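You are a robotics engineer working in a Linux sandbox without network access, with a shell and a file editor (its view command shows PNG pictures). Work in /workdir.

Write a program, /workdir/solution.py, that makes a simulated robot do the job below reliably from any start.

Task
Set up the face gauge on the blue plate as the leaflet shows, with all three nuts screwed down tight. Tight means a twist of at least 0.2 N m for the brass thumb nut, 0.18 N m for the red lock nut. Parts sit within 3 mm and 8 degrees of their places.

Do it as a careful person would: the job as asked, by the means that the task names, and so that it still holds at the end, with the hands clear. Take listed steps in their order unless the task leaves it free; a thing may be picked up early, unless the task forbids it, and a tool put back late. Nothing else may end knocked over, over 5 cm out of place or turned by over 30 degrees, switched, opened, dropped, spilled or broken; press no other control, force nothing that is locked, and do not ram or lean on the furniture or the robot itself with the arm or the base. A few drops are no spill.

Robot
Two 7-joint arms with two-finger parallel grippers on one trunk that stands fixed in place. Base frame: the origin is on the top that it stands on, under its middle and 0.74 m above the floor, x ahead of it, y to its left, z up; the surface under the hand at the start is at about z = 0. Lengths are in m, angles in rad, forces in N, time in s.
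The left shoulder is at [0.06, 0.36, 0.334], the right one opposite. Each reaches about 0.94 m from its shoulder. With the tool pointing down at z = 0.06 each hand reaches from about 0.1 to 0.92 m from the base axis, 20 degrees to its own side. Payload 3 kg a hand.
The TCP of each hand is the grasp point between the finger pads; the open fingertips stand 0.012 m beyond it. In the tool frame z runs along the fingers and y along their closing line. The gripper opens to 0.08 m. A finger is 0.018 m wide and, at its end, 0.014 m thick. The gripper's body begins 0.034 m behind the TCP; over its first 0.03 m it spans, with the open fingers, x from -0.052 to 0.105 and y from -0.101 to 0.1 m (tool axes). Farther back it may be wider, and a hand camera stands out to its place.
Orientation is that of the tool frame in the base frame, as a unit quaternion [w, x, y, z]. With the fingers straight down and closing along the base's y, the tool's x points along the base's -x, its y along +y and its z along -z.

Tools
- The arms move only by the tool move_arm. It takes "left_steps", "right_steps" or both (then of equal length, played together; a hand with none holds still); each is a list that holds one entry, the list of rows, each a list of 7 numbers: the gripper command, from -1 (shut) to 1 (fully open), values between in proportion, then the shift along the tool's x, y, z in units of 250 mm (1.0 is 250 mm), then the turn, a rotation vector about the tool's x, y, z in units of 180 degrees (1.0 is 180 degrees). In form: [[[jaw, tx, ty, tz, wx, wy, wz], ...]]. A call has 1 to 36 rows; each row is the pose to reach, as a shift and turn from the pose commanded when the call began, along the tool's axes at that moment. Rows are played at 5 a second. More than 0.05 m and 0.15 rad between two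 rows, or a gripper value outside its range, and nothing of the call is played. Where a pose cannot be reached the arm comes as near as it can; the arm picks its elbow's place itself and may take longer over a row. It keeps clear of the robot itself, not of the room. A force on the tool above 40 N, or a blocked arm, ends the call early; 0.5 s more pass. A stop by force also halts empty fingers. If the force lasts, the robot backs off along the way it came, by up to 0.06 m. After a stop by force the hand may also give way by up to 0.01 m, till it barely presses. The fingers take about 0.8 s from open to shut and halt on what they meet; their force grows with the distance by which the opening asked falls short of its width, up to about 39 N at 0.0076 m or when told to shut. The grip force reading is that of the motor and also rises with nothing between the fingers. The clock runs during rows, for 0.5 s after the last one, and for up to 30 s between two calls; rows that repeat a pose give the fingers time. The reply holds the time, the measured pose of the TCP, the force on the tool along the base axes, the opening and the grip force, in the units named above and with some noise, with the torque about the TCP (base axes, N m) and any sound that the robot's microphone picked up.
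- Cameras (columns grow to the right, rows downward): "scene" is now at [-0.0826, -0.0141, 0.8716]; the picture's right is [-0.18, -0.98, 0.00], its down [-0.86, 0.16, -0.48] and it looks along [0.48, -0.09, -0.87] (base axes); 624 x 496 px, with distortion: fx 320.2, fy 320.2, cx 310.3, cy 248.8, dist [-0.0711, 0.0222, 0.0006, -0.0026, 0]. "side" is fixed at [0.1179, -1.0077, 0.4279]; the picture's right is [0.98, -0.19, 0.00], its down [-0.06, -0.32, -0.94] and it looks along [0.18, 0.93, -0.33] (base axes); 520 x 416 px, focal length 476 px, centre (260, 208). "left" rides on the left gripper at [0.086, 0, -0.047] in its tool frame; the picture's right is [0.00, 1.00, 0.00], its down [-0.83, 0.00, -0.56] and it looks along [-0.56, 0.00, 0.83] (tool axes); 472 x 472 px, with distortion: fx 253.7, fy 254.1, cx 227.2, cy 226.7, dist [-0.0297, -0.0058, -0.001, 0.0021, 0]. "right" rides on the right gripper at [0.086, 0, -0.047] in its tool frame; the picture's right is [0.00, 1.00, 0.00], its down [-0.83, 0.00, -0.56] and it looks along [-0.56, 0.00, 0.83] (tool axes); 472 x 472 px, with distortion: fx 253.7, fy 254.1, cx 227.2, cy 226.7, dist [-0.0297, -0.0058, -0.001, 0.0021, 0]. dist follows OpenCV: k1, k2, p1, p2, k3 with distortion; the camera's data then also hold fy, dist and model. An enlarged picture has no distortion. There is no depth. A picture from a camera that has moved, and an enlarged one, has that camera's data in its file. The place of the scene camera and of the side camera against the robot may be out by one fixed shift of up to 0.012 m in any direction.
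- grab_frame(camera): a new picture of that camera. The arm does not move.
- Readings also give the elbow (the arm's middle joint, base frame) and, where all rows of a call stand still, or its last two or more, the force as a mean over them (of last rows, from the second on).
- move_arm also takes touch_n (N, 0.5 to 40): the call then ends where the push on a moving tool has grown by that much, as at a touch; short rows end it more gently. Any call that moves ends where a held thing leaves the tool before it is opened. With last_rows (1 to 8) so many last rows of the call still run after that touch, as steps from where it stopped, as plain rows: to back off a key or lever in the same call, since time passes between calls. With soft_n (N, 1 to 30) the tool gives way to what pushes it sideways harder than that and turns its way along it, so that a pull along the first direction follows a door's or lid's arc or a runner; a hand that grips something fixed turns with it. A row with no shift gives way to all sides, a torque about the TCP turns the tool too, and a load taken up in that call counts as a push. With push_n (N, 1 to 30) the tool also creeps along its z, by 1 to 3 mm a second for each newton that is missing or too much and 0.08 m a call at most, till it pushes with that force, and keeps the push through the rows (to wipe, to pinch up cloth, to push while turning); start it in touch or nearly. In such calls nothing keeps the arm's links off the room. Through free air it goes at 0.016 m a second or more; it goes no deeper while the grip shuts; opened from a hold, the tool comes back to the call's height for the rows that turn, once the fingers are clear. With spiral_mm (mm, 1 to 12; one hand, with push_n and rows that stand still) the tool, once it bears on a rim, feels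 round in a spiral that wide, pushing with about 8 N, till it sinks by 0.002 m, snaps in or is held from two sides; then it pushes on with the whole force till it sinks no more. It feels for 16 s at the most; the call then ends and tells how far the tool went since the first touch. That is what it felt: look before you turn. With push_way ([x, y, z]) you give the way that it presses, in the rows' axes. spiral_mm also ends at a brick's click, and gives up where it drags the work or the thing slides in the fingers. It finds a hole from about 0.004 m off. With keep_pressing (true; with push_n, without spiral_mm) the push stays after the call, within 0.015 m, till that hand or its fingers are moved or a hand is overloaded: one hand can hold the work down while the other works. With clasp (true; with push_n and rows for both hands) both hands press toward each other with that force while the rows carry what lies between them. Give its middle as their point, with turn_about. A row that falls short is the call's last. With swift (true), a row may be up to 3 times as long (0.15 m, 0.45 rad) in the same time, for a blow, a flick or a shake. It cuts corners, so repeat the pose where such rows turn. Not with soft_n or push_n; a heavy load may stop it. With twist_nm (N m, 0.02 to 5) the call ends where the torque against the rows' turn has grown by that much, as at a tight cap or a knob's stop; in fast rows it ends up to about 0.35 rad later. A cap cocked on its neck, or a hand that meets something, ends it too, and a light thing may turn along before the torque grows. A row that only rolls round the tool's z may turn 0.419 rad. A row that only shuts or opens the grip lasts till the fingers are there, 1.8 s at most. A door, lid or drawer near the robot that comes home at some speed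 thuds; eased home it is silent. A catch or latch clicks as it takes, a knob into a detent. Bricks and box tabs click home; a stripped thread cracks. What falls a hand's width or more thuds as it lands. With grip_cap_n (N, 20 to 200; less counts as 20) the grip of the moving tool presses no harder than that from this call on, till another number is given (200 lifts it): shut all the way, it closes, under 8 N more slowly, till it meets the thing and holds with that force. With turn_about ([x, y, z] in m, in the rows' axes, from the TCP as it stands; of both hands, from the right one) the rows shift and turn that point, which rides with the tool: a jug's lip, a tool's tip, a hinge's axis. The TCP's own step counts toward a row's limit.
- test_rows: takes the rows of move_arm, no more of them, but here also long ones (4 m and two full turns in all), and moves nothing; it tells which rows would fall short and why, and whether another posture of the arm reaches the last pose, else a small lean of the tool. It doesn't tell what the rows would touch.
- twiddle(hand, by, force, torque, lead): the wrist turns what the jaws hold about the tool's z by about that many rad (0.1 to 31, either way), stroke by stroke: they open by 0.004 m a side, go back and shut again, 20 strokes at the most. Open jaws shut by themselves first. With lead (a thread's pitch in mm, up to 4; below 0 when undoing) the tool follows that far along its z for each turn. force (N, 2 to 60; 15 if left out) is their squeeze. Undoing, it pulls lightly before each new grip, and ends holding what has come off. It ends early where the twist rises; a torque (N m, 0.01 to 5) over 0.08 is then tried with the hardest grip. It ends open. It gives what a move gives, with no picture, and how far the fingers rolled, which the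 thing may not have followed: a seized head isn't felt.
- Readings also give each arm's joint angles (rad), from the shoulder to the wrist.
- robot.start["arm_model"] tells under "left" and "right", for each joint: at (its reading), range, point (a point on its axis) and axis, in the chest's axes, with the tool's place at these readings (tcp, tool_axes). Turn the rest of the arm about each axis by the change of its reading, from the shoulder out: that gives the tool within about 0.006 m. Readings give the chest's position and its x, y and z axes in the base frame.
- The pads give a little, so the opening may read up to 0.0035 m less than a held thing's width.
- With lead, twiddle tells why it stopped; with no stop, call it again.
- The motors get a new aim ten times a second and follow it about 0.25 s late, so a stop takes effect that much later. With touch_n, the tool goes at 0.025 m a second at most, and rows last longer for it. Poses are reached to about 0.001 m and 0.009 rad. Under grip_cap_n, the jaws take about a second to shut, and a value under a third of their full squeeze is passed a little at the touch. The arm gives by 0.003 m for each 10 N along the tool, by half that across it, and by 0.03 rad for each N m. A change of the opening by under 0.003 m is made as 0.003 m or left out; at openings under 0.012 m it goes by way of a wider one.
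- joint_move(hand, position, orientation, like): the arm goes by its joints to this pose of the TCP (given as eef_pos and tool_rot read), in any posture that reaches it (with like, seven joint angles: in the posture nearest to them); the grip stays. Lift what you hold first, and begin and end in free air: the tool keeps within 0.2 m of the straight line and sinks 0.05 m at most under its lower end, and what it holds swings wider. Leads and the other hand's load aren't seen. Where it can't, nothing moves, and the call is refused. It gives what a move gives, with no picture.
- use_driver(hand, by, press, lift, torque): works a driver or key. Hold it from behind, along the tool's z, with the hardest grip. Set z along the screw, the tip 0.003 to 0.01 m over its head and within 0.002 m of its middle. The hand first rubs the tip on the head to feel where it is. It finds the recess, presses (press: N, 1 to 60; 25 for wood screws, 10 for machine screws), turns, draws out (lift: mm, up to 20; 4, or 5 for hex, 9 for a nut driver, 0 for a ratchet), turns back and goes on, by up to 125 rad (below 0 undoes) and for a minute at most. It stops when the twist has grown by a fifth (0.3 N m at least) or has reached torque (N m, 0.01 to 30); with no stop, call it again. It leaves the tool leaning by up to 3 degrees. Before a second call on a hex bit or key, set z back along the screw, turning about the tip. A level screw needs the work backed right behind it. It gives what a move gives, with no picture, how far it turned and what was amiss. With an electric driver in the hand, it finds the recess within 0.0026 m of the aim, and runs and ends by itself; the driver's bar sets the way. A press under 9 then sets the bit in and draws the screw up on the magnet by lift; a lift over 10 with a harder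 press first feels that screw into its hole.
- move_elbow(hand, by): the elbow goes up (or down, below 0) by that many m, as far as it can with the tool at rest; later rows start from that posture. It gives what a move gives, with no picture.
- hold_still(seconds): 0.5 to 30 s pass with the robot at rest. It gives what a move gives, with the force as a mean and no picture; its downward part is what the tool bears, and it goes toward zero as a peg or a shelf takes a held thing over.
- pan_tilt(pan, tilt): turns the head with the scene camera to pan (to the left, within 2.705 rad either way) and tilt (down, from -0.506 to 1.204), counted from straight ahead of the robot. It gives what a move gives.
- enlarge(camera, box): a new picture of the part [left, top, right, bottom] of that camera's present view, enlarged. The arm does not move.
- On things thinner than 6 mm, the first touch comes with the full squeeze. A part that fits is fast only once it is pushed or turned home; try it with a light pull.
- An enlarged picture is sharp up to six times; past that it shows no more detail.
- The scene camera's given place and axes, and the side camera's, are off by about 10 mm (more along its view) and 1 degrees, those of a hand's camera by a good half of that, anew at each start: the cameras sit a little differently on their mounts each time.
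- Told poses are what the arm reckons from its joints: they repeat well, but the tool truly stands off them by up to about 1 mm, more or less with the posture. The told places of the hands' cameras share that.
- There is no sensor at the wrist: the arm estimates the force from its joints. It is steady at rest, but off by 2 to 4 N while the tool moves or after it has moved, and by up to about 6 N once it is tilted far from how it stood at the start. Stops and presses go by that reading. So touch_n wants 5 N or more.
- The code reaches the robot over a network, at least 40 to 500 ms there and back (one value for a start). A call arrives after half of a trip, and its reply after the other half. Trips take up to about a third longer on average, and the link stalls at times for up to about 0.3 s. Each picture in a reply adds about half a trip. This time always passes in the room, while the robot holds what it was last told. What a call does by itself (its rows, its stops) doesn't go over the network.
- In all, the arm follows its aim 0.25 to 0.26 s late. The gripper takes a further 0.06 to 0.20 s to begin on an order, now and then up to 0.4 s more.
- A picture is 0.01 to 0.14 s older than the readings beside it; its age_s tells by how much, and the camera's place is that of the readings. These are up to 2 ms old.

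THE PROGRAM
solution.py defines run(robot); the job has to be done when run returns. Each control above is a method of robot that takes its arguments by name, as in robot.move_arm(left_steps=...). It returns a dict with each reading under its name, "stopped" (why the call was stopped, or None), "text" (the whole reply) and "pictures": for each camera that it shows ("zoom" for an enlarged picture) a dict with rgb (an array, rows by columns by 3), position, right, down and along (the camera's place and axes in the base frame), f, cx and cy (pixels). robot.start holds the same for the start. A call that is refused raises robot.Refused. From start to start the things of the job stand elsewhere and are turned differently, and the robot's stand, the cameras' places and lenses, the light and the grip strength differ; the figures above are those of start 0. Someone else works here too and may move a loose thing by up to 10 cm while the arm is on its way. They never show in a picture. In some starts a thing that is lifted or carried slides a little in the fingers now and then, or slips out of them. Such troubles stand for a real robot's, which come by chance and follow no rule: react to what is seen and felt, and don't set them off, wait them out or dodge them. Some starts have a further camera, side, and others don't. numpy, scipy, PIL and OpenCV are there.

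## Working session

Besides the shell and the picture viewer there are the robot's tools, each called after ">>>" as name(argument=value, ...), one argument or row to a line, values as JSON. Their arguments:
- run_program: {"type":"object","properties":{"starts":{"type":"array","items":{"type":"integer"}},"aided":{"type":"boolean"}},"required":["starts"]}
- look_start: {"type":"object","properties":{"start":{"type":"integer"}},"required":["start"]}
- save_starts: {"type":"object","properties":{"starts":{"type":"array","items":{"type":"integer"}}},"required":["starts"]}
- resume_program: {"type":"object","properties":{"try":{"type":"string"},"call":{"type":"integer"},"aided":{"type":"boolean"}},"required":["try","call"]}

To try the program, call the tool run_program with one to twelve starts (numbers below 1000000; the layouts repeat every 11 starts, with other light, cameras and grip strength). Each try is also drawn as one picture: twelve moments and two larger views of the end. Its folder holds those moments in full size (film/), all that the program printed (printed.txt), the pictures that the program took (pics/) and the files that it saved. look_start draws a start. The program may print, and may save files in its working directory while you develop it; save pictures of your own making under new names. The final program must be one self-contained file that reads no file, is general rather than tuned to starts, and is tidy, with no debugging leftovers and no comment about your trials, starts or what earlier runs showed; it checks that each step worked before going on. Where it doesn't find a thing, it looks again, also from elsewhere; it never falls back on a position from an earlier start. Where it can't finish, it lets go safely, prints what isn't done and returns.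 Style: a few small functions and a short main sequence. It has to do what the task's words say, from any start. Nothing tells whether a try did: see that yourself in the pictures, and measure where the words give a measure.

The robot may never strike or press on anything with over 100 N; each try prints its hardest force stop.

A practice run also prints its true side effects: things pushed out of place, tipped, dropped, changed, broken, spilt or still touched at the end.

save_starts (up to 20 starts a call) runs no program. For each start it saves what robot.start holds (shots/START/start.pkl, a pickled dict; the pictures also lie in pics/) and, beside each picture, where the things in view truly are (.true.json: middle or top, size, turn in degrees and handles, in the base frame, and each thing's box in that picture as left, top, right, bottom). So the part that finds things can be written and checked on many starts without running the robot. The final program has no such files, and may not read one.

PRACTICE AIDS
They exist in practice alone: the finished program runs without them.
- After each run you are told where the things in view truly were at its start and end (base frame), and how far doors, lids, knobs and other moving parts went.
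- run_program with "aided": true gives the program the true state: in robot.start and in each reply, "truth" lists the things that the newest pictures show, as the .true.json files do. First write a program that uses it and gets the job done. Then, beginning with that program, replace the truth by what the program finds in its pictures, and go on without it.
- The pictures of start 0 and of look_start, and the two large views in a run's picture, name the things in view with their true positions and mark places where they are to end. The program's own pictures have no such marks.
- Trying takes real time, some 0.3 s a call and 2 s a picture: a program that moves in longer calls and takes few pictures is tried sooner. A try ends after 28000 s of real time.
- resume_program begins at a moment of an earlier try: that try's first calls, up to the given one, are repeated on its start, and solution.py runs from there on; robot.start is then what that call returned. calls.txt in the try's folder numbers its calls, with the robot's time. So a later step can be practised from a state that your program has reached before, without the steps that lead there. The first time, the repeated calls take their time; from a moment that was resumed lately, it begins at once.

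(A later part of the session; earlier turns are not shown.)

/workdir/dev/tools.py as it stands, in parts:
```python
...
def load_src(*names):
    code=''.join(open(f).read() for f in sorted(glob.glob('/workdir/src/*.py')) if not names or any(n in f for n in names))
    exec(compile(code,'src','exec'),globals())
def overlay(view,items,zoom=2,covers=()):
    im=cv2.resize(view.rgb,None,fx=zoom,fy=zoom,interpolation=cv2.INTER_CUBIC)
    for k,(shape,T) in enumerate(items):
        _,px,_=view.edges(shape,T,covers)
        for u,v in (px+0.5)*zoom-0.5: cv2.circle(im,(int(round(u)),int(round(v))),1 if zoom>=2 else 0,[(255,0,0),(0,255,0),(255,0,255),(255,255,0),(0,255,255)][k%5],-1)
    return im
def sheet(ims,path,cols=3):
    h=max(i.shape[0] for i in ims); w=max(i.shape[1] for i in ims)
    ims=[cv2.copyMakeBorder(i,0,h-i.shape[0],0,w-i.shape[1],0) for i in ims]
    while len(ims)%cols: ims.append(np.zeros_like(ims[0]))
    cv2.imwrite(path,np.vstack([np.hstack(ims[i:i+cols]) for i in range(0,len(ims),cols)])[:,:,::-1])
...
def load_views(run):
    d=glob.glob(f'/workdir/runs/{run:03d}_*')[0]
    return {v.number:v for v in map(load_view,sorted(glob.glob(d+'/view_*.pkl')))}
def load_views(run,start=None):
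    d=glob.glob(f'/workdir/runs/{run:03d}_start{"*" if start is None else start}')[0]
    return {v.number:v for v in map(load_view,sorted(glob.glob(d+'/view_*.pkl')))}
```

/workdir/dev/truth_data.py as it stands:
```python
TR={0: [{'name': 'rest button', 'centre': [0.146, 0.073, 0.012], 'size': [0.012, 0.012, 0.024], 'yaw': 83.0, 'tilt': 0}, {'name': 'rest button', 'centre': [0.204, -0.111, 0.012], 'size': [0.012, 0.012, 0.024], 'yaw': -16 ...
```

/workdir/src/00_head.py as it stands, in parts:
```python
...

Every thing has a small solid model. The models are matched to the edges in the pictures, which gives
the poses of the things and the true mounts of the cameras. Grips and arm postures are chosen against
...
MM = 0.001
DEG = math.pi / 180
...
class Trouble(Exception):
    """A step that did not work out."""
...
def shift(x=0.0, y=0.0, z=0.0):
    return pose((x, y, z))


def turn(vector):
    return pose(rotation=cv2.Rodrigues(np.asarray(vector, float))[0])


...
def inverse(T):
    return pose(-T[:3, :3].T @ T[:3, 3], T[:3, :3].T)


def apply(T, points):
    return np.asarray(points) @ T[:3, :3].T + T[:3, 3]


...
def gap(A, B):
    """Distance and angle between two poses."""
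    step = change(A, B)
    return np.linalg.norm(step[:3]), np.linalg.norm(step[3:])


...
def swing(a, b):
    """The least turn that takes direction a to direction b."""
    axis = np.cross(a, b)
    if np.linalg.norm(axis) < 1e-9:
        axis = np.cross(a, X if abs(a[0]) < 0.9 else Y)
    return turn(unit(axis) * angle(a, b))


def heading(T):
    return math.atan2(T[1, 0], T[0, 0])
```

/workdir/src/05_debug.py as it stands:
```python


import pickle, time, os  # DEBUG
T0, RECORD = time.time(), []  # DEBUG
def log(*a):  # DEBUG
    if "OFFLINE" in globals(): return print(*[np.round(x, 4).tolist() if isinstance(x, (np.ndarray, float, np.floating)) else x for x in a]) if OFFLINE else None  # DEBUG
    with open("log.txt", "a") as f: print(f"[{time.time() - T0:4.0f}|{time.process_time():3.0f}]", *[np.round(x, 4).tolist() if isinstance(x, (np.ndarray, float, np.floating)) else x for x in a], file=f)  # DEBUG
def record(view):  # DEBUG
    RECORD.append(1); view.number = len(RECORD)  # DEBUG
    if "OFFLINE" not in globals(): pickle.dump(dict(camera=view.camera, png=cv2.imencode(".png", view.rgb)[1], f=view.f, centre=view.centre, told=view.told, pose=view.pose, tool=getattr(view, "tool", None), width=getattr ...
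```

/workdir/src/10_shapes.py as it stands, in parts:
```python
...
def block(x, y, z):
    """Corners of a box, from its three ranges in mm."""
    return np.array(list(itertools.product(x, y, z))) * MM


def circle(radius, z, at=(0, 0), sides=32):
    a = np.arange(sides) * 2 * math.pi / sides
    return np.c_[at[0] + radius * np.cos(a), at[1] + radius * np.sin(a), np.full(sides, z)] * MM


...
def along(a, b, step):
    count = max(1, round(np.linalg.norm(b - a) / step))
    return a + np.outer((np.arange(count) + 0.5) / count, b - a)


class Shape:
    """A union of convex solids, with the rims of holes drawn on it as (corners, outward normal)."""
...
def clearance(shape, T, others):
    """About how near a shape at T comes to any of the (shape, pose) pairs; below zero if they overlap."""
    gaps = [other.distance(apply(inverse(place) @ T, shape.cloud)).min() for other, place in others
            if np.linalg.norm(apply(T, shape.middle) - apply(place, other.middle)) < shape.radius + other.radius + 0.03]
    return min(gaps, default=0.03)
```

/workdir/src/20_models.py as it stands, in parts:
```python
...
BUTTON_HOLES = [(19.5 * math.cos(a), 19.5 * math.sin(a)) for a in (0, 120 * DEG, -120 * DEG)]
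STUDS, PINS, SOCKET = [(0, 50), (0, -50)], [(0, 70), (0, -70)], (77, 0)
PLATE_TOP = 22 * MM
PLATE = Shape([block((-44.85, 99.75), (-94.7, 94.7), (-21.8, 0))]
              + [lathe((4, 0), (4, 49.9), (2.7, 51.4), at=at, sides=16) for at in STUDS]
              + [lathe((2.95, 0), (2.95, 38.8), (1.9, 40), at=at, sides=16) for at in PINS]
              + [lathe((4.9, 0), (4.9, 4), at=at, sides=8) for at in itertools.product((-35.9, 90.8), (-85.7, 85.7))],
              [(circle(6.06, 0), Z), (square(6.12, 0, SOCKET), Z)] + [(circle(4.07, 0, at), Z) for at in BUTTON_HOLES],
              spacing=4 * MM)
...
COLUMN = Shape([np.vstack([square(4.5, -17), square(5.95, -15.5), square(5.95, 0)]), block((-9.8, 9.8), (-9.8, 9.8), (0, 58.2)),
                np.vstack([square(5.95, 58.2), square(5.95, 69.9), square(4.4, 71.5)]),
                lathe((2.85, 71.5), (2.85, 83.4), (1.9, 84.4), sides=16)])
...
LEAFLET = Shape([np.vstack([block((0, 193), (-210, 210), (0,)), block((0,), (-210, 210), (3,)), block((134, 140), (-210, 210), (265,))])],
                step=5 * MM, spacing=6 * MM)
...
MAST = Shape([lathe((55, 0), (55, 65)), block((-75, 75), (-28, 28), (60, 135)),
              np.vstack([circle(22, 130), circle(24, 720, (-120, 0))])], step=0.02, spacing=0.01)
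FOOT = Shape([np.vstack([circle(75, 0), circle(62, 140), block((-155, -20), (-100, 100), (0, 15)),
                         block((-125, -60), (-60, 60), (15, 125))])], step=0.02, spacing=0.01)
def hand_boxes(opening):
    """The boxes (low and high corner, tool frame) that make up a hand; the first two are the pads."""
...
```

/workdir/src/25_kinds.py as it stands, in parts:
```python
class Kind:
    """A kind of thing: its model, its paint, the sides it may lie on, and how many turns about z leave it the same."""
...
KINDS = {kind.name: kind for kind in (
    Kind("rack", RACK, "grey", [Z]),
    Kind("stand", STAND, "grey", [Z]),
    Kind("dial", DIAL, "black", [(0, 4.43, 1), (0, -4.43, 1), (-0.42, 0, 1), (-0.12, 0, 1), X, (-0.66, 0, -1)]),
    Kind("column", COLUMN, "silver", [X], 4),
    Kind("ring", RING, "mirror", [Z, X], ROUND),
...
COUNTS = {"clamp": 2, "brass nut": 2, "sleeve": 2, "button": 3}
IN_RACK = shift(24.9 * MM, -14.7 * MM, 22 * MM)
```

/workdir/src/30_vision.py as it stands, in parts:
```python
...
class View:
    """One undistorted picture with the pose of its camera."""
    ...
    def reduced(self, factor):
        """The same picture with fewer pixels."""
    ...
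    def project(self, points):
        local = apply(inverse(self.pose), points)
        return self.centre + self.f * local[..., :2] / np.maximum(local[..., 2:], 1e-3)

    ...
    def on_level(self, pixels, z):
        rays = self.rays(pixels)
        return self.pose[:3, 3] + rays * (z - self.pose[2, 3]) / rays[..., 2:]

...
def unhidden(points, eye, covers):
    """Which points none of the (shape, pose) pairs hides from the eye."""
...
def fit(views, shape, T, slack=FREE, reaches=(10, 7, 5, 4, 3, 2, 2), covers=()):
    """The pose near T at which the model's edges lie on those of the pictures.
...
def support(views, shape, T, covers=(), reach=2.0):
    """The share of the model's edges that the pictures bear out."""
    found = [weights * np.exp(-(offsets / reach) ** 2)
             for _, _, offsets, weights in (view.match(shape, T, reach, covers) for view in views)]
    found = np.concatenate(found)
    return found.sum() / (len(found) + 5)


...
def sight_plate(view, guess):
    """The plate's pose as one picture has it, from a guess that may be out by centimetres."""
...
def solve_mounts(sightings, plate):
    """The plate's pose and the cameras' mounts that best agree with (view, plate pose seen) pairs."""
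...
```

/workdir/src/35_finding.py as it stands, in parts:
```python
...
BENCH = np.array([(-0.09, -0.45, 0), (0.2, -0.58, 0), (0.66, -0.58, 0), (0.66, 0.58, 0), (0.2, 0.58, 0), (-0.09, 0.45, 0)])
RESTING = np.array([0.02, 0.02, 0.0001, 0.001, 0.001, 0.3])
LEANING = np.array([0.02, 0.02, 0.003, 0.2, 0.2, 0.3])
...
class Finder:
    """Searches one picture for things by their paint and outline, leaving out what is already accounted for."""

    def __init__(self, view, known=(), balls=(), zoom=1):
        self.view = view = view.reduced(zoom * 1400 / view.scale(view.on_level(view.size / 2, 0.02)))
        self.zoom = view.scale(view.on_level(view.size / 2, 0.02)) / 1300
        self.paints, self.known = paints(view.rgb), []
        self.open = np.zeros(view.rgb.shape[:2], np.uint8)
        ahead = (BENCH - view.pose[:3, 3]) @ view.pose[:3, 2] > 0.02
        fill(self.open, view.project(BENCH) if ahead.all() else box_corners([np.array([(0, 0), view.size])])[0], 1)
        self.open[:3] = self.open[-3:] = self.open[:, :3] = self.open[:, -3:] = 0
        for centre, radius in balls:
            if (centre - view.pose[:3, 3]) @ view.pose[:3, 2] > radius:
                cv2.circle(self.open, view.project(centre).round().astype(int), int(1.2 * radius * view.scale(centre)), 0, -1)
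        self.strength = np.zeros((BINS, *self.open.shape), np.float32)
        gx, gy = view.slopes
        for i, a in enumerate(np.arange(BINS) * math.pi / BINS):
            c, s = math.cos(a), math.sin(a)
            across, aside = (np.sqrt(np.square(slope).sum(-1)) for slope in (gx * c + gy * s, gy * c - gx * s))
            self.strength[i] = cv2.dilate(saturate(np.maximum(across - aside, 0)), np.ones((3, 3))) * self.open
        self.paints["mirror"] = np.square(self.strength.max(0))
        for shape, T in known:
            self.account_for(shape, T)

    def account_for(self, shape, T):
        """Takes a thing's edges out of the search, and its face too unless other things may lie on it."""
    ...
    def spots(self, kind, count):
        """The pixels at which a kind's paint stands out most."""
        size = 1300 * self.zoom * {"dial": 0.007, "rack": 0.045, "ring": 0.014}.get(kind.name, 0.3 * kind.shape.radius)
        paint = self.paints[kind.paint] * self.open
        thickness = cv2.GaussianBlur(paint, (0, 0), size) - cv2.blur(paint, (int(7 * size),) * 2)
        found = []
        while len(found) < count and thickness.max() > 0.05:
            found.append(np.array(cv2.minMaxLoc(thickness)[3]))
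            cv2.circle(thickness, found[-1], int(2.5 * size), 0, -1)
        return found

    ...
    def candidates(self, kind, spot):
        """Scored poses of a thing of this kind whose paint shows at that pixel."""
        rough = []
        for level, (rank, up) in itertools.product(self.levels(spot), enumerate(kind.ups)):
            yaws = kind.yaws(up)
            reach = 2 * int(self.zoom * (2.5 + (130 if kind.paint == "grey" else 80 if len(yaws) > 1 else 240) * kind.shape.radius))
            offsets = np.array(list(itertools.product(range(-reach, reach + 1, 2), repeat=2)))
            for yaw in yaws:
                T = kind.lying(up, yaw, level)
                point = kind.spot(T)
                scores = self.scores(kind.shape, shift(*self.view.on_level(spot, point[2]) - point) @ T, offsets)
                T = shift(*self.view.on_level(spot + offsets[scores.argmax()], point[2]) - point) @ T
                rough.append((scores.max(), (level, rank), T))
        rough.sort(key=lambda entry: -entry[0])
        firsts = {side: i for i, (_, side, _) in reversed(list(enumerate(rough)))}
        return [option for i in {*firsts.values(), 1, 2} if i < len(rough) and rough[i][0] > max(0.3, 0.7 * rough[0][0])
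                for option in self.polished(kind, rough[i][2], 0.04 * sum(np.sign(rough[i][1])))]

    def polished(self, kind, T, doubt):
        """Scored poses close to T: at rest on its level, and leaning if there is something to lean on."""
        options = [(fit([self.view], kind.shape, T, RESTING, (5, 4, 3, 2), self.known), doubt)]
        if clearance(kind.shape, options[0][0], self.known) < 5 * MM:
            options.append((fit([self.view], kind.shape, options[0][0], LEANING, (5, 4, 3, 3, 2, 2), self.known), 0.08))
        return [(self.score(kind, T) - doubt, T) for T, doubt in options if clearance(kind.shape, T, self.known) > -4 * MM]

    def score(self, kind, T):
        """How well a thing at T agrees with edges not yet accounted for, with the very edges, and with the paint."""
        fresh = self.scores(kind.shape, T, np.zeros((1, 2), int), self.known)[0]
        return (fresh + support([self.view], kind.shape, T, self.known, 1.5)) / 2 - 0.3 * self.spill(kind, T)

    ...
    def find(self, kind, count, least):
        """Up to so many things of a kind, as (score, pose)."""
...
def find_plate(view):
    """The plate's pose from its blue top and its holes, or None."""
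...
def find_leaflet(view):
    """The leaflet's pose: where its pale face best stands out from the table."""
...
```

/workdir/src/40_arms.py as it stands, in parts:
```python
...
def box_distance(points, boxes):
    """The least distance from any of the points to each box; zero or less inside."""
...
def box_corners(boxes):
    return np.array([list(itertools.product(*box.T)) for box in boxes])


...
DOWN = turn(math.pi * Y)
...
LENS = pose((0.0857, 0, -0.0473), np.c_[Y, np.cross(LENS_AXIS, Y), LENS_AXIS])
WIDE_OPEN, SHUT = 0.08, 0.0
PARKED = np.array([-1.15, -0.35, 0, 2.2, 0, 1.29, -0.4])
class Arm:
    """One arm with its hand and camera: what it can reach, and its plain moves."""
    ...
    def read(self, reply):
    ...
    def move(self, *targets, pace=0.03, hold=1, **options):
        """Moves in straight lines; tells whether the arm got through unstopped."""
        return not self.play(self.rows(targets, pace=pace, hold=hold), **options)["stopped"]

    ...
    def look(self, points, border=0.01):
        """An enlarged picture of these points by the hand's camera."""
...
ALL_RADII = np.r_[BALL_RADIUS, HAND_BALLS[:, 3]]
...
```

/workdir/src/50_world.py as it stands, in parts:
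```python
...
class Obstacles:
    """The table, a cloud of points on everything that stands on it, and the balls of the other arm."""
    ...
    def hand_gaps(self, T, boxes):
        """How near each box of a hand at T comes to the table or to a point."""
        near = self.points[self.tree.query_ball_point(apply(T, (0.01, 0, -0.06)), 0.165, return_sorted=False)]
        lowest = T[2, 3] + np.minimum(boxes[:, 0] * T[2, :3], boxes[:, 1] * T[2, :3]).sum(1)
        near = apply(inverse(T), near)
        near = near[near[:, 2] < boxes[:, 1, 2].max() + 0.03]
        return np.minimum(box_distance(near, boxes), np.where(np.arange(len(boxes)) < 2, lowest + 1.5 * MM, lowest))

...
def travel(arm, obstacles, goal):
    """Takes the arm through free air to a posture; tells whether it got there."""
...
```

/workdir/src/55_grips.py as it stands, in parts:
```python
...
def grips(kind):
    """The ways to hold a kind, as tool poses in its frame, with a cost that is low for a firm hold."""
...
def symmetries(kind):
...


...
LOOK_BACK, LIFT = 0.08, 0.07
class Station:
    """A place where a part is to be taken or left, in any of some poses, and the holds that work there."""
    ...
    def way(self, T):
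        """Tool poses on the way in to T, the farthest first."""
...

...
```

```bash
cd /workdir && python - <<'EOF'
p='/workdir/src/35_finding.py'; s=open(p).read()
s=s.replace('''    def __init__(self, view, known=(), balls=(), zoom=1):
        self.view = view = view.reduced(zoom * 1400 / view.scale(view.on_level(view.size / 2, 0.02)))
        self.zoom = view.scale(view.on_level(view.size / 2, 0.02)) / 1300
''','''    def __init__(self, view, known=(), balls=()):
        scale = view.scale(view.on_level(view.size / 2, 0.02))
        self.sharp, self.view = view.reduced(4500 / scale), view.reduced(1400 / scale)
        view = self.view
''').replace("1300 * self.zoom * {","1300 * {")
s=s.replace('''reach = 2 * int(self.zoom * (2.5 + (130 if kind.paint == "grey" else 80 if len(yaws) > 1 else 240) * kind.shape.radius))''','''reach = 2 * int(2.5 + (130 if kind.paint == "grey" else 80 if len(yaws) > 1 else 240) * kind.shape.radius)''')
s=s.replace('''        options = [(fit([self.view], kind.shape, T, RESTING, (5, 4, 3, 2), self.known), doubt)]
        if clearance(kind.shape, options[0][0], self.known) < 5 * MM:
            options.append((fit([self.view], kind.shape, options[0][0], LEANING, (5, 4, 3, 3, 2, 2), self.known), 0.08))
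''','''        options = [(self.fitted(kind.shape, T, RESTING), doubt)]
        if clearance(kind.shape, options[0][0], self.known) < 5 * MM:
            options.append((self.fitted(kind.shape, options[0][0], LEANING), 0.08))
''')
s=s.replace('''    def score(self, kind, T):''','''    def fitted(self, shape, T, slack):
        T = fit([self.view], shape, T, slack, (5, 4, 3, 3, 2, 2), self.known)
        return fit([self.sharp], shape, T, slack, (4, 3, 2, 2), self.known) if self.sharp.f > self.view.f else T

    def score(self, kind, T):''')
s=s.replace("support([self.view], kind.shape, T, self.known, 1.5)","support([self.sharp], kind.shape, T, self.known, 1.5)")
open(p,'w').write(s)

p='/workdir/src/25_kinds.py'; s=open(p).read()
s=s.replace('Kind("column", COLUMN, "silver", [X], 4)','Kind("column", COLUMN, "silver", [X, Z], 4)')
open(p,'w').write(s)
EOF
cat >> src/55_grips.py <<'EOF'


# ---------------------------------------------------------------- choosing holds

# A search ends once no grip that is left could be better than the best so far by more than this.
GOOD_ENOUGH, TOO_COSTLY = 3.0, 40.0


def ranked(kind, *stations):
    """The grips that the table allows at all these stations, each with the least that it can cost, the best first."""
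    options = [(grip.cost + sum(station.tilts(grip).min() for station in stations), grip) for grip in grips(kind)]
    return sorted((option for option in options if option[0] < TOO_COSTLY), key=lambda option: option[0])


def one_handed(arms, kind, *stations, limit=TOO_COSTLY):
    """Cost and first hold of the best grip that works at each of the stations in turn, or None."""
    best = None
    for least, grip in ranked(kind, *stations):
        if least + GOOD_ENOUGH > limit:
            break
        for arm in arms:
            cost, holds = least, []
            for station in stations:
                cost -= station.tilts(grip).min()
                holds.append(station.hold(arm, grip, limit - cost))
                if holds[-1] is None:
                    break
                cost += holds[-1].cost
            else:
                limit, best = cost, (cost, holds[0])
    return best


@functools.lru_cache(maxsize=64)
def hand_frame(width):
    """Points on the edges of a hand that closes on that width, and its boxes drawn out along its way back."""
    boxes = hand_boxes(width + 5 * MM)
    boxes[0, 0, 1], boxes[1, 1, 1] = width / 2, -width / 2
    points = [along(a, b, 4 * MM if i < 6 else 0.01) for i, corners in enumerate(box_corners(boxes))
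              for a, b in itertools.combinations(corners, 2) if (a != b).sum() == 1]
    corners = box_corners(boxes).reshape(-1, 3)
    boxes[:, 0, 2] -= LOOK_BACK
    return np.vstack([corners] + points), boxes


def crowding(first, second):
    """The cost of how close two hands come that hold the same part, on their ways in and out."""
    shortfall = 0.0
    for one, other in ((first, second), (second, first)):
        points, boxes = apply(inverse(other.tool) @ one.tool, hand_frame(one.width)[0]), hand_frame(other.width)[1]
        if box_distance(points[:16], boxes[:2]).min() < 0.9 * MM:
            return np.inf
        gaps = box_distance(points, boxes)
        if gaps[:6].min() < 0.9 * MM or gaps[6:].min() < 4 * MM:
            return np.inf
        shortfall = max(shortfall, 1 - gaps[:6].min() / (3 * MM), 1 - gaps[6:].min() / (15 * MM))
    return 5 * shortfall ** 2


def takeovers(kind, grip):
    """A grip as it may be set on the part from each of its like sides."""
    return [grip._replace(tool=S @ grip.tool) for S in symmetries(kind)[::max(1, kind.order // 4)]]


def two_handed(bench, kind, gives, holds_for, target, limit=TOO_COSTLY):
    """Cost, first hold and second grip of the best way to the target with a hand-over, or None.

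    gives are ranked grips for the first hand; holds_for gives the holds that one of them allows."""
    takes, best = ranked(kind, target), None
    first, second = functools.cache(lambda i: holds_for(gives[i][1])), functools.cache(lambda arm, j: target.hold(arm, takes[j][1]))
    sums = np.add.outer([least for least, _ in gives], [least for least, _ in takes])
    for i, j in zip(*np.unravel_index(np.argsort(sums, None)[:30000], sums.shape)):
        if sums[i, j] + 2 * GOOD_ENOUGH > limit:
            break
        give = gives[i][1]
        options = [(crowding(give, take), take) for take in takeovers(kind, takes[j][1]) if give.tool[:3, 2] @ take.tool[:3, 2] < 0.3]
        crowded, take = min(options, key=lambda option: option[0], default=(np.inf, None))
        for hold in first(i) if sums[i, j] + crowded + GOOD_ENOUGH < limit else ():
            leave = second(bench.other(hold.arm), j)
            if leave and give.cost + hold.cost + crowded + take.cost + leave.cost < limit:
                limit = give.cost + hold.cost + crowded + take.cost + leave.cost
                best = limit, hold, take
    return best


def meetings(bench, giver, give, take):
    """Where two hands can meet over the bench: (cost, the part's pose, the giver's posture), the best first."""
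    taker, found = bench.other(giver), []
    room = Obstacles(bench.solids())
    across = swing(give.tool[:3, 2] - take.tool[:3, 2], -giver.side * Y)
    for roll, yaw, slope in itertools.product(range(0, 360, 30), (0, -35, 35), (0, -35, 35)):
        R = turn(yaw * DEG * Z) @ turn(slope * DEG * X) @ turn(roll * DEG * Y) @ across
        if max((R @ grip.tool)[2, 2] for grip in (give, take)) > 0.3:
            continue
        for place in ((0.3, 0, 0.22), (0.38, 0, 0.32)):
            T = pose(place) @ R @ pose(-give.tool[:3, 3])
            ways = [(arm, [T @ grip.tool @ shift(z=-LOOK_BACK), T @ grip.tool]) for arm, grip in ((giver, give), (taker, take))]
            postures = [room.posture(arm, *way[::-1] if arm is giver else way) for arm, way in ways]
            if all(postures) and min(room.hand_gaps(tool, hand_boxes(0.04)).min() for _, way in ways for tool in way) > 0.025:
                found.append((postures[0][0] + postures[1][0] + 10 * place[2], T, postures[0][1]))
    return sorted(found, key=lambda meeting: meeting[0])
EOF
cat > src/60_bench.py <<'EOF'


# ---------------------------------------------------------------- the bench

class Thing:
    """One thing on the bench or in a hand."""

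    def __init__(self, kind, T):
        self.kind, self.shape, self.pose = kind, kind.shape, T
        self.in_hand, self.seated = None, False

    def middle(self):
        return apply(self.pose, self.shape.middle)

    def corners(self):
        return apply(self.pose, self.shape.corners)


# Until the bench has been seen, all the room that its things could take is kept clear.
UNSEEN_PARTS = Shape([block((150, 560), (-230, 560), (100, 110)), block((150, 560), (-560, -230), (100, 110))], step=0.05, spacing=0.02)
UNSEEN_LEAFLET = Shape([np.vstack([block((490, 800), (-480, 480), (0,)), block((600, 800), (-480, 480), (262,))])], step=0.05, spacing=0.02)


class Bench:
    """What is known of the bench, and the two arms that work at it."""

    def __init__(self, robot):
        self.robot, self.arms = robot, [Arm(robot, name) for name in ("left", "right")]
        self.fixtures = {MAST: [np.eye(4)], FOOT: [arm.foot for arm in self.arms], UNSEEN_PARTS: [np.eye(4)], UNSEEN_LEAFLET: [np.eye(4)]}
        self.things, self.ghosts, self.plate, self.head_mount = [], [], None, np.eye(4)

    def other(self, arm):
        return self.arms[arm is self.arms[0]]

    def solids(self, *without):
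        """Everything that stands on the table, as (shape, pose) pairs."""
        return ([(shape, T) for shape, places in self.fixtures.items() for T in places]
                + [(thing.shape, thing.pose) for thing in self.things if thing.in_hand is None and thing not in without])

    def loose(self, kind=None):
        return [thing for thing in self.things if not thing.seated and thing.in_hand is None and kind in (None, thing.kind)]

    def missing(self, kind):
        return COUNTS.get(kind.name, 1) - sum(thing.kind is kind for thing in self.things)

    def obstacles(self, arm):
        other = self.other(arm)
        return Obstacles(self.solids(), other.balls(other.joints)[0])

    def go(self, arm, joints):
        if not travel(arm, self.obstacles(arm), joints):
            raise Trouble(f"the {arm.name} arm found no way")

    def park(self, arm):
        if np.abs(arm.joints - PARKED).max() > 0.3:
            self.go(arm, PARKED)

    def bring(self, arm, joints):
        """Takes one arm to a posture with the other out of its way."""
        self.park(self.other(arm))
        self.go(arm, joints)


def bench_picture(bench):
    """The whole bench as the head sees it past the parked arms, put together from six enlarged pictures."""
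    robot, zoom = bench.robot, 4
    for arm in bench.arms:
        bench.park(arm)
    plain = robot.grab_frame(camera="scene")["pictures"]["scene"]
    view = View("scene", plain, bench.head_mount)
    corners = view.project(BENCH * [1, 1.04, 1] - 0.02 * X)
    low, high = np.maximum(corners.min(0), 0), np.minimum(corners.max(0), view.size)
    tile = np.ceil(1.12 * ((high - low) / [3, 2] / view.size).max() * view.size)
    size, centre = (zoom * (high - low)).astype(int), zoom * (view.centre - low)
    total = np.zeros((size[1], size[0], 4), np.float32)
    for share in itertools.product((0, 0.5, 1), (0, 1)):
        corner = np.floor(low + np.maximum(high - low - tile, 0) * share)
        piece = robot.enlarge(camera="scene", box=[int(edge) for edge in np.r_[corner, corner + tile]])["pictures"]["zoom"]
        rgb, gain = np.asarray(piece["rgb"]), zoom * view.f / piece["f"]
        fade = np.outer(*(np.minimum(np.arange(count), np.arange(count)[::-1]) + 0.1 for count in rgb.shape[:2]))[..., None]
        warp = np.c_[gain * np.eye(2), centre - gain * np.array([piece["cx"], piece["cy"]])]
        total += cv2.warpAffine(np.dstack([rgb * fade, fade]).astype(np.float32), warp, size)
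    rgb = (total[..., :3] / (total[..., 3:] + 1e-6)).round().astype(np.uint8)
    view = View("scene", {**plain, "rgb": rgb, "f": zoom * view.f, "cx": centre[0], "cy": centre[1]}, bench.head_mount)
    record(view)  # DEBUG
    return view


def vantages(bench, arms, target, distance, yaws, tilts):
    """(cost, arm, posture) for the clear places from which a hand's camera looks at a point, the best first."""
    ring = target + np.vstack([circle(30, 0, sides=8), circle(70, 0, sides=12)])
    solids, found = bench.solids(), []
    for arm in arms:
        room = Obstacles(solids, bench.other(arm).balls(PARKED)[0])
        for yaw, tilt in itertools.product(yaws, tilts):
            R = turn(-arm.side * yaw * Z) @ DOWN @ turn(tilt * Y)
            T = pose(target - apply(R @ LENS, distance * Z)) @ R
            posture = room.posture(arm, T, near=arm.joints) if room.hand_gaps(T, hand_boxes(WIDE_OPEN)).min() > 0.015 else None
            if posture:
                found.append((posture[0] + 10 * (1 - unhidden(ring, (T @ LENS)[:3, 3], solids).mean()), arm, posture[1]))
    return sorted(found, key=lambda option: option[0])


def take_vantage(bench, *where):
    """Takes an arm to one of the vantages; gives that arm, or None."""
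    for _, arm, joints in vantages(bench, *where)[:3]:
        bench.park(bench.other(arm))
        if travel(arm, bench.obstacles(arm), joints):
            return arm
    return None


def calibrate(bench, plate):
    """Finds the true mounts of the hands' cameras and the plate's pose, from three sides of the plate with each hand."""
    sightings = []
    for arm, (yaws, tilts) in itertools.product(bench.arms, (((0, 0.3, -0.3), [0]), ((0.2, 0.6, -0.2), [0.55]), ((2.8, 2.5, 2.2), [0, 0.2]))):
        if take_vantage(bench, [arm], apply(plate, PLATE.middle * [1, 1, 0]), 0.26, yaws, tilts):
            view = arm.look(apply(plate, PLATE.corners), border=0.012 if sightings else 0.035)
            score, seen = sight_plate(view, plate) if sightings else (0, None)
            seen = seen if score > 0.45 else find_plate(view)
            if seen is not None:
                sightings.append((view, seen))
                plate = shift(*seen[:2, 3], PLATE_TOP) @ turn(heading(seen) * Z)
    if any(sum(view.camera == arm.name for view, _ in sightings) < 2 for arm in bench.arms):
        raise Trouble("the hands' cameras could not be set up on the plate")
    bench.plate, mounts = solve_mounts(sightings, plate)
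    for arm in bench.arms:
        arm.mount = mounts[arm.name]


def collect(bench, finder, kinds, passes):
    """Adds the things of these kinds that are still missing and show in the finder's picture."""
    for least, kind in itertools.product(passes, kinds):
        for rack in bench.loose(KINDS["rack"]) if kind.shape is COLUMN and bench.missing(kind) else ():
            T = finder.fitted(COLUMN, rack.pose @ IN_RACK, RESTING)
            if support([finder.view], COLUMN, T, finder.known) > 0.4:
                bench.things.append(Thing(kind, T))
                finder.account_for(COLUMN, T)
        if bench.missing(kind) > 0:
            bench.things += [Thing(kind, T) for _, T in finder.find(kind, bench.missing(kind), least)]


def survey(bench, view):
    """Finds the loose things anew in the head's picture; those that it cannot see stay where they were last seen."""
    hidden = [thing for thing in bench.loose() if unhidden(thing.corners(), view.pose[:3, 3], bench.solids(thing)).mean() < 0.6]
    bench.things = [thing for thing in bench.things if thing not in bench.loose() or thing in hidden]
    balls = [ball for arm in bench.arms for ball in zip(arm.balls(arm.joints)[0], ALL_RADII)]
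    collect(bench, Finder(view, bench.solids(), balls + [(ghost, 6 * MM) for ghost in bench.ghosts]), KINDS.values(), (0.6, 0.38))


def search(bench, kinds, near):
    """Looks over the bench with the hands' cameras, from near a point outward, till nothing of these kinds is missing."""
    points = [np.array([x, y, 0.02]) for x in (0.12, 0.3, 0.48) for y in (-0.4, -0.2, 0, 0.2, 0.4) if x > 0.2 or abs(y) < 0.3]
    points += [np.array([0, y, 0.02]) for y in (-0.15, 0.15)]
    for point in sorted(points, key=lambda point: np.linalg.norm(point - near)):
        if not any(bench.missing(kind) for kind in kinds):
            return
        arm = take_vantage(bench, bench.arms, point, 0.27, np.arange(8) * math.pi / 4, (0, 0.5, -0.25))
        if arm:
            collect(bench, Finder(arm.look(point, border=0.13), bench.solids()), kinds, [0.52])


def get_bearings(bench):
    """Finds the plate, sets up the cameras on it, and finds everything else."""
    for arm in bench.arms:
        arm.move(shift(z=max(0, 0.42 - arm.tool[2, 3])) @ arm.tool, pace=0.04)
    bench.robot.pan_tilt(pan=0.0, tilt=1.15)
    for _ in range(3):
        view = bench_picture(bench)
        seen = find_plate(view)
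        if seen is not None:
            break
    else:
        raise Trouble("the blue plate was not found")
    calibrate(bench, shift(*seen[:2, 3], PLATE_TOP) @ turn(heading(seen) * Z))
    view.pose = bench.plate @ inverse(seen) @ view.pose
    bench.head_mount, bench.fixtures[PLATE] = inverse(view.told) @ view.pose, [bench.plate]
    del bench.fixtures[UNSEEN_PARTS]
    leaflet = find_leaflet(view)
    if leaflet is not None:
        del bench.fixtures[UNSEEN_LEAFLET]
        bench.fixtures[LEAFLET] = [leaflet]
    survey(bench, view)
    search(bench, KINDS.values(), 0.1 * X)
EOF
cat > src/65_seats.py <<'EOF'


# ---------------------------------------------------------------- the leaflet

class Seat:
    """Where a part belongs: on the plate or on the column (mm), how deep it goes in, and for a nut its thread and twist."""

    def __init__(self, name, x, y, z, depth, yaw=0, on_column=False, lead=0.0, twist=0.0):
        self.kind, self.place = KINDS[name], shift(x * MM, y * MM, z * MM) @ turn(yaw * DEG * Z)
        self.depth, self.on_column, self.lead, self.twist, self.thing = depth * MM, on_column, lead, twist, None

    def pose(self, plate, column):
        if not self.on_column:
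            return plate @ self.place
        square = min(column @ symmetries(KINDS["column"]), key=lambda T: gap(T, plate)[1])
        return square @ self.place


def leaflet_steps():
    """The seats of each step of the leaflet, in its order."""
    return [[Seat("button", *hole, 0, 12) for hole in BUTTON_HOLES],
            [Seat("pilot", 0, 0, 0, 15.4)],
            [Seat("ring", 0, 0, 12, 22)],
            [Seat("sleeve", *stud, 0, 51.4) for stud in STUDS],
            [Seat("clamp", *stud, 27.4, 24, yaw=-90 * np.sign(stud[1])) for stud in STUDS],
            [Seat("brass nut", *stud, 38.4, 13, lead=1.25, twist=0.2) for stud in STUDS],
            [Seat("column", *SOCKET, 0, 17)],
            [Seat("dial", 0, 0, 58.2, 26.2, on_column=True)],
            [Seat("red nut", 0, 0, 72.1, 12.3, on_column=True, lead=1.0, twist=0.18)]]


def seat_pose(bench, seat):
    column = next((thing.pose for thing in bench.things if thing.shape is COLUMN), None)
    return seat.pose(bench.plate, column)


def seat_station(bench, thing, seat, without=()):
    return Station(bench, thing, seat_pose(bench, seat) @ symmetries(thing.kind), seat.depth, turning=seat.lead > 0, without=without)


def own_station(bench, thing, without=()):
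    return Station(bench, thing, thing.pose @ symmetries(thing.kind), taking=True, without=without)


def plan_pick(bench, thing, seat):
    """Cost and hold with which to pick up a thing so that it can go to its seat, by a hand-over if need be; or None."""
    source, target = own_station(bench, thing), seat_station(bench, thing, seat)
    direct = one_handed(bench.arms, thing.kind, source, target)
    if direct and direct[0] < 14:
        return direct
    relay = two_handed(bench, thing.kind, ranked(thing.kind, source),
                       lambda grip: [hold for hold in (source.hold(arm, grip) for arm in bench.arms) if hold], target,
                       direct[0] - 2 if direct else TOO_COSTLY)
    log("relay", relay and (relay[0], describe(relay[1].grip), describe(relay[2])), "direct", direct and direct[0])  # DEBUG
    return relay[:2] if relay else direct
EOF
cat >> src/05_debug.py <<'EOF'
def describe(grip):  # DEBUG
    return f"tcp {(grip.tool[:3, 3] / MM).round(1).tolist()} z {grip.tool[:3, 2].round(2).tolist()} x {grip.tool[:3, 0].round(1).tolist()} w {grip.width / MM:.0f} c {grip.cost:.1f}"  # DEBUG
EOF
cat > dev/mklayouts.py <<'EOF'
# detected poses of the 11 layouts -> dev/layouts.pkl
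exec(open('/workdir/dev/tools.py').read()); load_src(); exec(open('dev/truth_data.py').read())
OFFLINE=False
class R: pass
r=R(); r.start=pickle.load(open('shots/0/start.pkl','rb')); out={}
for n in range(110,121):
    b=Bench(r); v=load_views(9,n)[1]
    for a in b.arms: a.joints=PARKED
    T=find_plate(v); st=[t for t in TR[n%11] if t['name']=='dial stand'][0]['centre']; P=shift(st[0]-.13,st[1]-.2,PLATE_TOP); v.pose=P@inverse(T)@v.pose
    del b.fixtures[UNSEEN_PARTS],b.fixtures[UNSEEN_LEAFLET]; b.fixtures[PLATE]=[P]; b.fixtures[LEAFLET]=[find_leaflet(v)]
    survey(b,v); out[n%11]=dict(plate=P,leaflet=b.fixtures[LEAFLET][0],things=[(t.kind.name,t.pose) for t in b.things]); print(n,len(b.things),[(t.kind.name,round(math.acos(t.pose[2,2])/DEG)) for t in b.things if t.pose[2,2]<0.99])
pickle.dump(out,open('dev/layouts.pkl','wb'))
EOF
OMP_NUM_THREADS=1 python dev/mklayouts.py
```

```text
110 15 [('pilot', 53), ('dial', 77)]
111 16 [('dial', 77)]
112 16 [('dial', 77)]
113 16 [('pilot', 90), ('button', 90)]
114 16 [('dial', 77), ('button', 90)]
115 15 [('dial', 23)]
116 16 []
117 16 [('dial', 77)]
118 16 [('dial', 77)]
119 16 [('dial', 77)]
120 16 [('dial', 77)]
```

```bash
cd /workdir && cat > dev/t16.py <<'EOF'
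exec(open('/workdir/dev/tools.py').read()); load_src(); exec(open('dev/truth_data.py').read())
class R: pass
r=R(); r.start=pickle.load(open('shots/0/start.pkl','rb')); L=pickle.load(open('dev/layouts.pkl','rb'))
def make(n):
    b=Bench(r)
    for a in b.arms: a.joints=PARKED
    del b.fixtures[UNSEEN_PARTS],b.fixtures[UNSEEN_LEAFLET]; b.plate=L[n]['plate']; b.fixtures[PLATE]=[b.plate]; b.fixtures[LEAFLET]=[L[n]['leaflet']]
    b.things=[Thing(KINDS[k],T) for k,T in L[n]['things']]
    if n==5: b.things.append(Thing(KINDS['pilot'],shift(0.089,0.002,0.0154)))
    if n==0:
        b.things=[t for t in b.things if not (t.kind.name=='button' and t.pose[0,3]>0.3)]
        b.things.append(Thing(KINDS['button'],shift(0.353,0.063,0.006)@turn(math.pi/2*Y)))
    return b
if __name__=='__main__':
  for n in map(int,sys.argv[1:]):
    b=make(n); print('LAYOUT',n,[k for k in KINDS if b.missing(KINDS[k])])
    for step in leaflet_steps():
        for seat in step:
            t0=time.time(); th=b.loose(seat.kind)
            if not th: continue
            th=th[0]; p=plan_pick(b,th,seat)
            if p is None or p[0]>7 or time.time()-t0>6 or n==1: print(' ',seat.kind.name,th.middle().round(2).tolist(),round(time.time()-t0,1),'s',p and (round(float(p[0]),1),p[1].arm.name[0],describe(p[1].grip),'pick',round(float(p[1].cost),1),'tilt',round(math.acos(-p[1].tool[2,2])/DEG)))
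            th.pose=seat_pose(b,seat); th.seated=True
EOF
export OMP_NUM_THREADS=1; (timeout 550 python dev/t16.py 1 > /tmp/o1 2>&1 & timeout 550 python dev/t16.py 0 > /tmp/o2 2>&1; wait); cat /tmp/o1 /tmp/o2
```

```text
LAYOUT 1 []
  button [0.41, 0.12, 0.01] 4.2 s (3.0, 'l', 'tcp [-0.0, 0.0, 13.5] z [0.0, 0.0, -1.0] x [-1.0, 0.0, -0.0] w 12 c 1.6', 'pick', 0.2, 'tilt', 0)
  button [0.46, 0.04, 0.01] 3.4 s (3.0, 'l', 'tcp [-0.0, 0.0, 13.5] z [0.0, 0.0, -1.0] x [-1.0, 0.0, -0.0] w 12 c 1.6', 'pick', 0.2, 'tilt', 0)
  button [0.14, 0.17, 0.01] 3.7 s (3.3, 'r', 'tcp [-0.0, 0.0, 13.5] z [0.0, 0.0, -1.0] x [-1.0, 0.0, -0.0] w 12 c 1.6', 'pick', 0.5, 'tilt', 0)
  pilot [0.43, 0.32, 0.02] 6.0 s (1.8, 'l', 'tcp [-0.0, 0.0, 29.5] z [0.0, 0.0, -1.0] x [-1.0, 0.0, -0.0] w 24 c 1.2', 'pick', 0.3, 'tilt', 0)
  ring [0.13, -0.08, 0.01] 1.3 s (2.2, 'l', 'tcp [-0.0, 0.0, 14.0] z [0.0, 0.0, -1.0] x [-1.0, 0.0, -0.0] w 52 c 1.1', 'pick', 0.8, 'tilt', 0)
  sleeve [0.4, -0.34, 0.01] 2.7 s (3.5, 'l', 'tcp [-0.0, 0.0, 21.0] z [0.0, 0.0, -1.0] x [-1.0, 0.0, -0.0] w 18 c 0.8', 'pick', 0.4, 'tilt', 0)
  sleeve [0.21, -0.27, 0.01] 2.5 s (3.8, 'l', 'tcp [-0.0, 0.0, 21.0] z [0.0, 0.0, -1.0] x [-1.0, 0.0, -0.0] w 18 c 0.8', 'pick', 0.7, 'tilt', 0)
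  clamp [0.37, -0.24, 0.01] 1.5 s (1.7, 'l', 'tcp [-0.0, 0.0, 13.5] z [0.0, 0.0, -1.0] x [-1.0, 0.0, -0.0] w 22 c 0.7', 'pick', 0.6, 'tilt', 0)
relay None direct None
  clamp [0.12, 0.08, 0.01] 1.1 s None
  brass nut [0.37, -0.42, 0.01] 4.0 s (4.0, 'r', 'tcp [-0.0, 0.0, 13.5] z [0.0, 0.0, -1.0] x [-1.0, 0.0, -0.0] w 26 c 1.3', 'pick', 0.9, 'tilt', 0)
  brass nut [0.2, -0.06, 0.01] 3.8 s (3.6, 'l', 'tcp [-0.0, 0.0, 13.5] z [0.0, 0.0, -1.0] x [-1.0, 0.0, -0.0] w 26 c 1.3', 'pick', 0.5, 'tilt', 0)
  column [0.27, 0.18, 0.06] 0.8 s (2.1, 'r', 'tcp [-0.0, 0.0, 55.5] z [0.0, 0.0, -1.0] x [-1.0, 0.0, -0.0] w 20 c 1.0', 'pick', 0.8, 'tilt', 0)
  dial [0.45, -0.06, 0.02] 8.0 s (8.4, 'l', 'tcp [-57.4, -9.7, 38.4] z [0.0, 0.87, -0.5] x [-0.0, -0.5, -0.9] w 16 c 2.2', 'pick', 0.8, 'tilt', 17)
  red nut [0.19, -0.2, 0.01] 6.3 s (4.1, 'l', 'tcp [-0.0, 0.0, 17.5] z [0.0, 0.0, -1.0] x [-1.0, 0.0, -0.0] w 25 c 1.7', 'pick', 0.3, 'tilt', 0)
LAYOUT 0 []
relay None direct None
  button [0.35, 0.06, 0.01] 2.9 s None
  pilot [0.31, 0.01, 0.02] 6.8 s (6.6, 'r', 'tcp [2.5, 0.0, 24.1] z [-0.71, 0.0, -0.71] x [-0.7, 0.0, 0.7] w 24 c 0.8', 'pick', 1.3, 'tilt', 8)
  clamp [0.47, -0.17, 0.01] 1.4 s (8.0, 'r', 'tcp [7.7, 0.0, 15.5] z [-0.5, 0.0, -0.87] x [-0.9, 0.0, 0.5] w 22 c 1.1', 'pick', 5.2, 'tilt', 30)
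  brass nut [0.32, -0.4, 0.01] 6.7 s (3.5, 'r', 'tcp [-0.0, 0.0, 16.5] z [0.0, 0.0, -1.0] x [-1.0, 0.0, -0.0] w 26 c 1.5', 'pick', 1.6, 'tilt', 0)
  dial [0.46, -0.02, 0.02] 8.9 s (9.3, 'l', 'tcp [-57.4, -9.7, 38.4] z [0.0, 0.87, -0.5] x [-0.0, -0.5, -0.9] w 16 c 2.2', 'pick', 1.3, 'tilt', 17)
  red nut [0.42, -0.32, 0.01] 7.9 s (4.1, 'r', 'tcp [-0.0, 0.0, 17.5] z [0.0, 0.0, -1.0] x [-1.0, 0.0, -0.0] w 25 c 1.7', 'pick', 0.3, 'tilt', 0)
```

```bash
cd /workdir && grep -n mast runs/008_start1/log.txt runs/008_start1/printed.txt | cut -c1-150; cat > dev/t17.py <<'EOF'
exec(open('/workdir/dev/tools.py').read()); load_src()
cal=pickle.load(open('dev/cal8.pkl','rb')); print(type(cal), len(cal))
V=load_views(8,1); ims=[]
mounts=[c for c in cal if isinstance(c,dict)][0]
for k in map(int,sys.argv[1:]):
    v=V[k]; v.pose=v.told@mounts[v.camera]; ims.append(overlay(v,[(MAST,np.eye(4))],zoom=1.5)); print(k,v.pose[:3,3].round(3))
sheet(ims,'view/a.png',2)
EOF
```

```text
runs/008_start1/printed.txt:16:[  35|  1] mast -2.2 0.0 no way
runs/008_start1/printed.txt:58:[ 166|  4] mast 2.2 0.0 no waygrep: runs/008_start1/log.txt: No such file or directory
```

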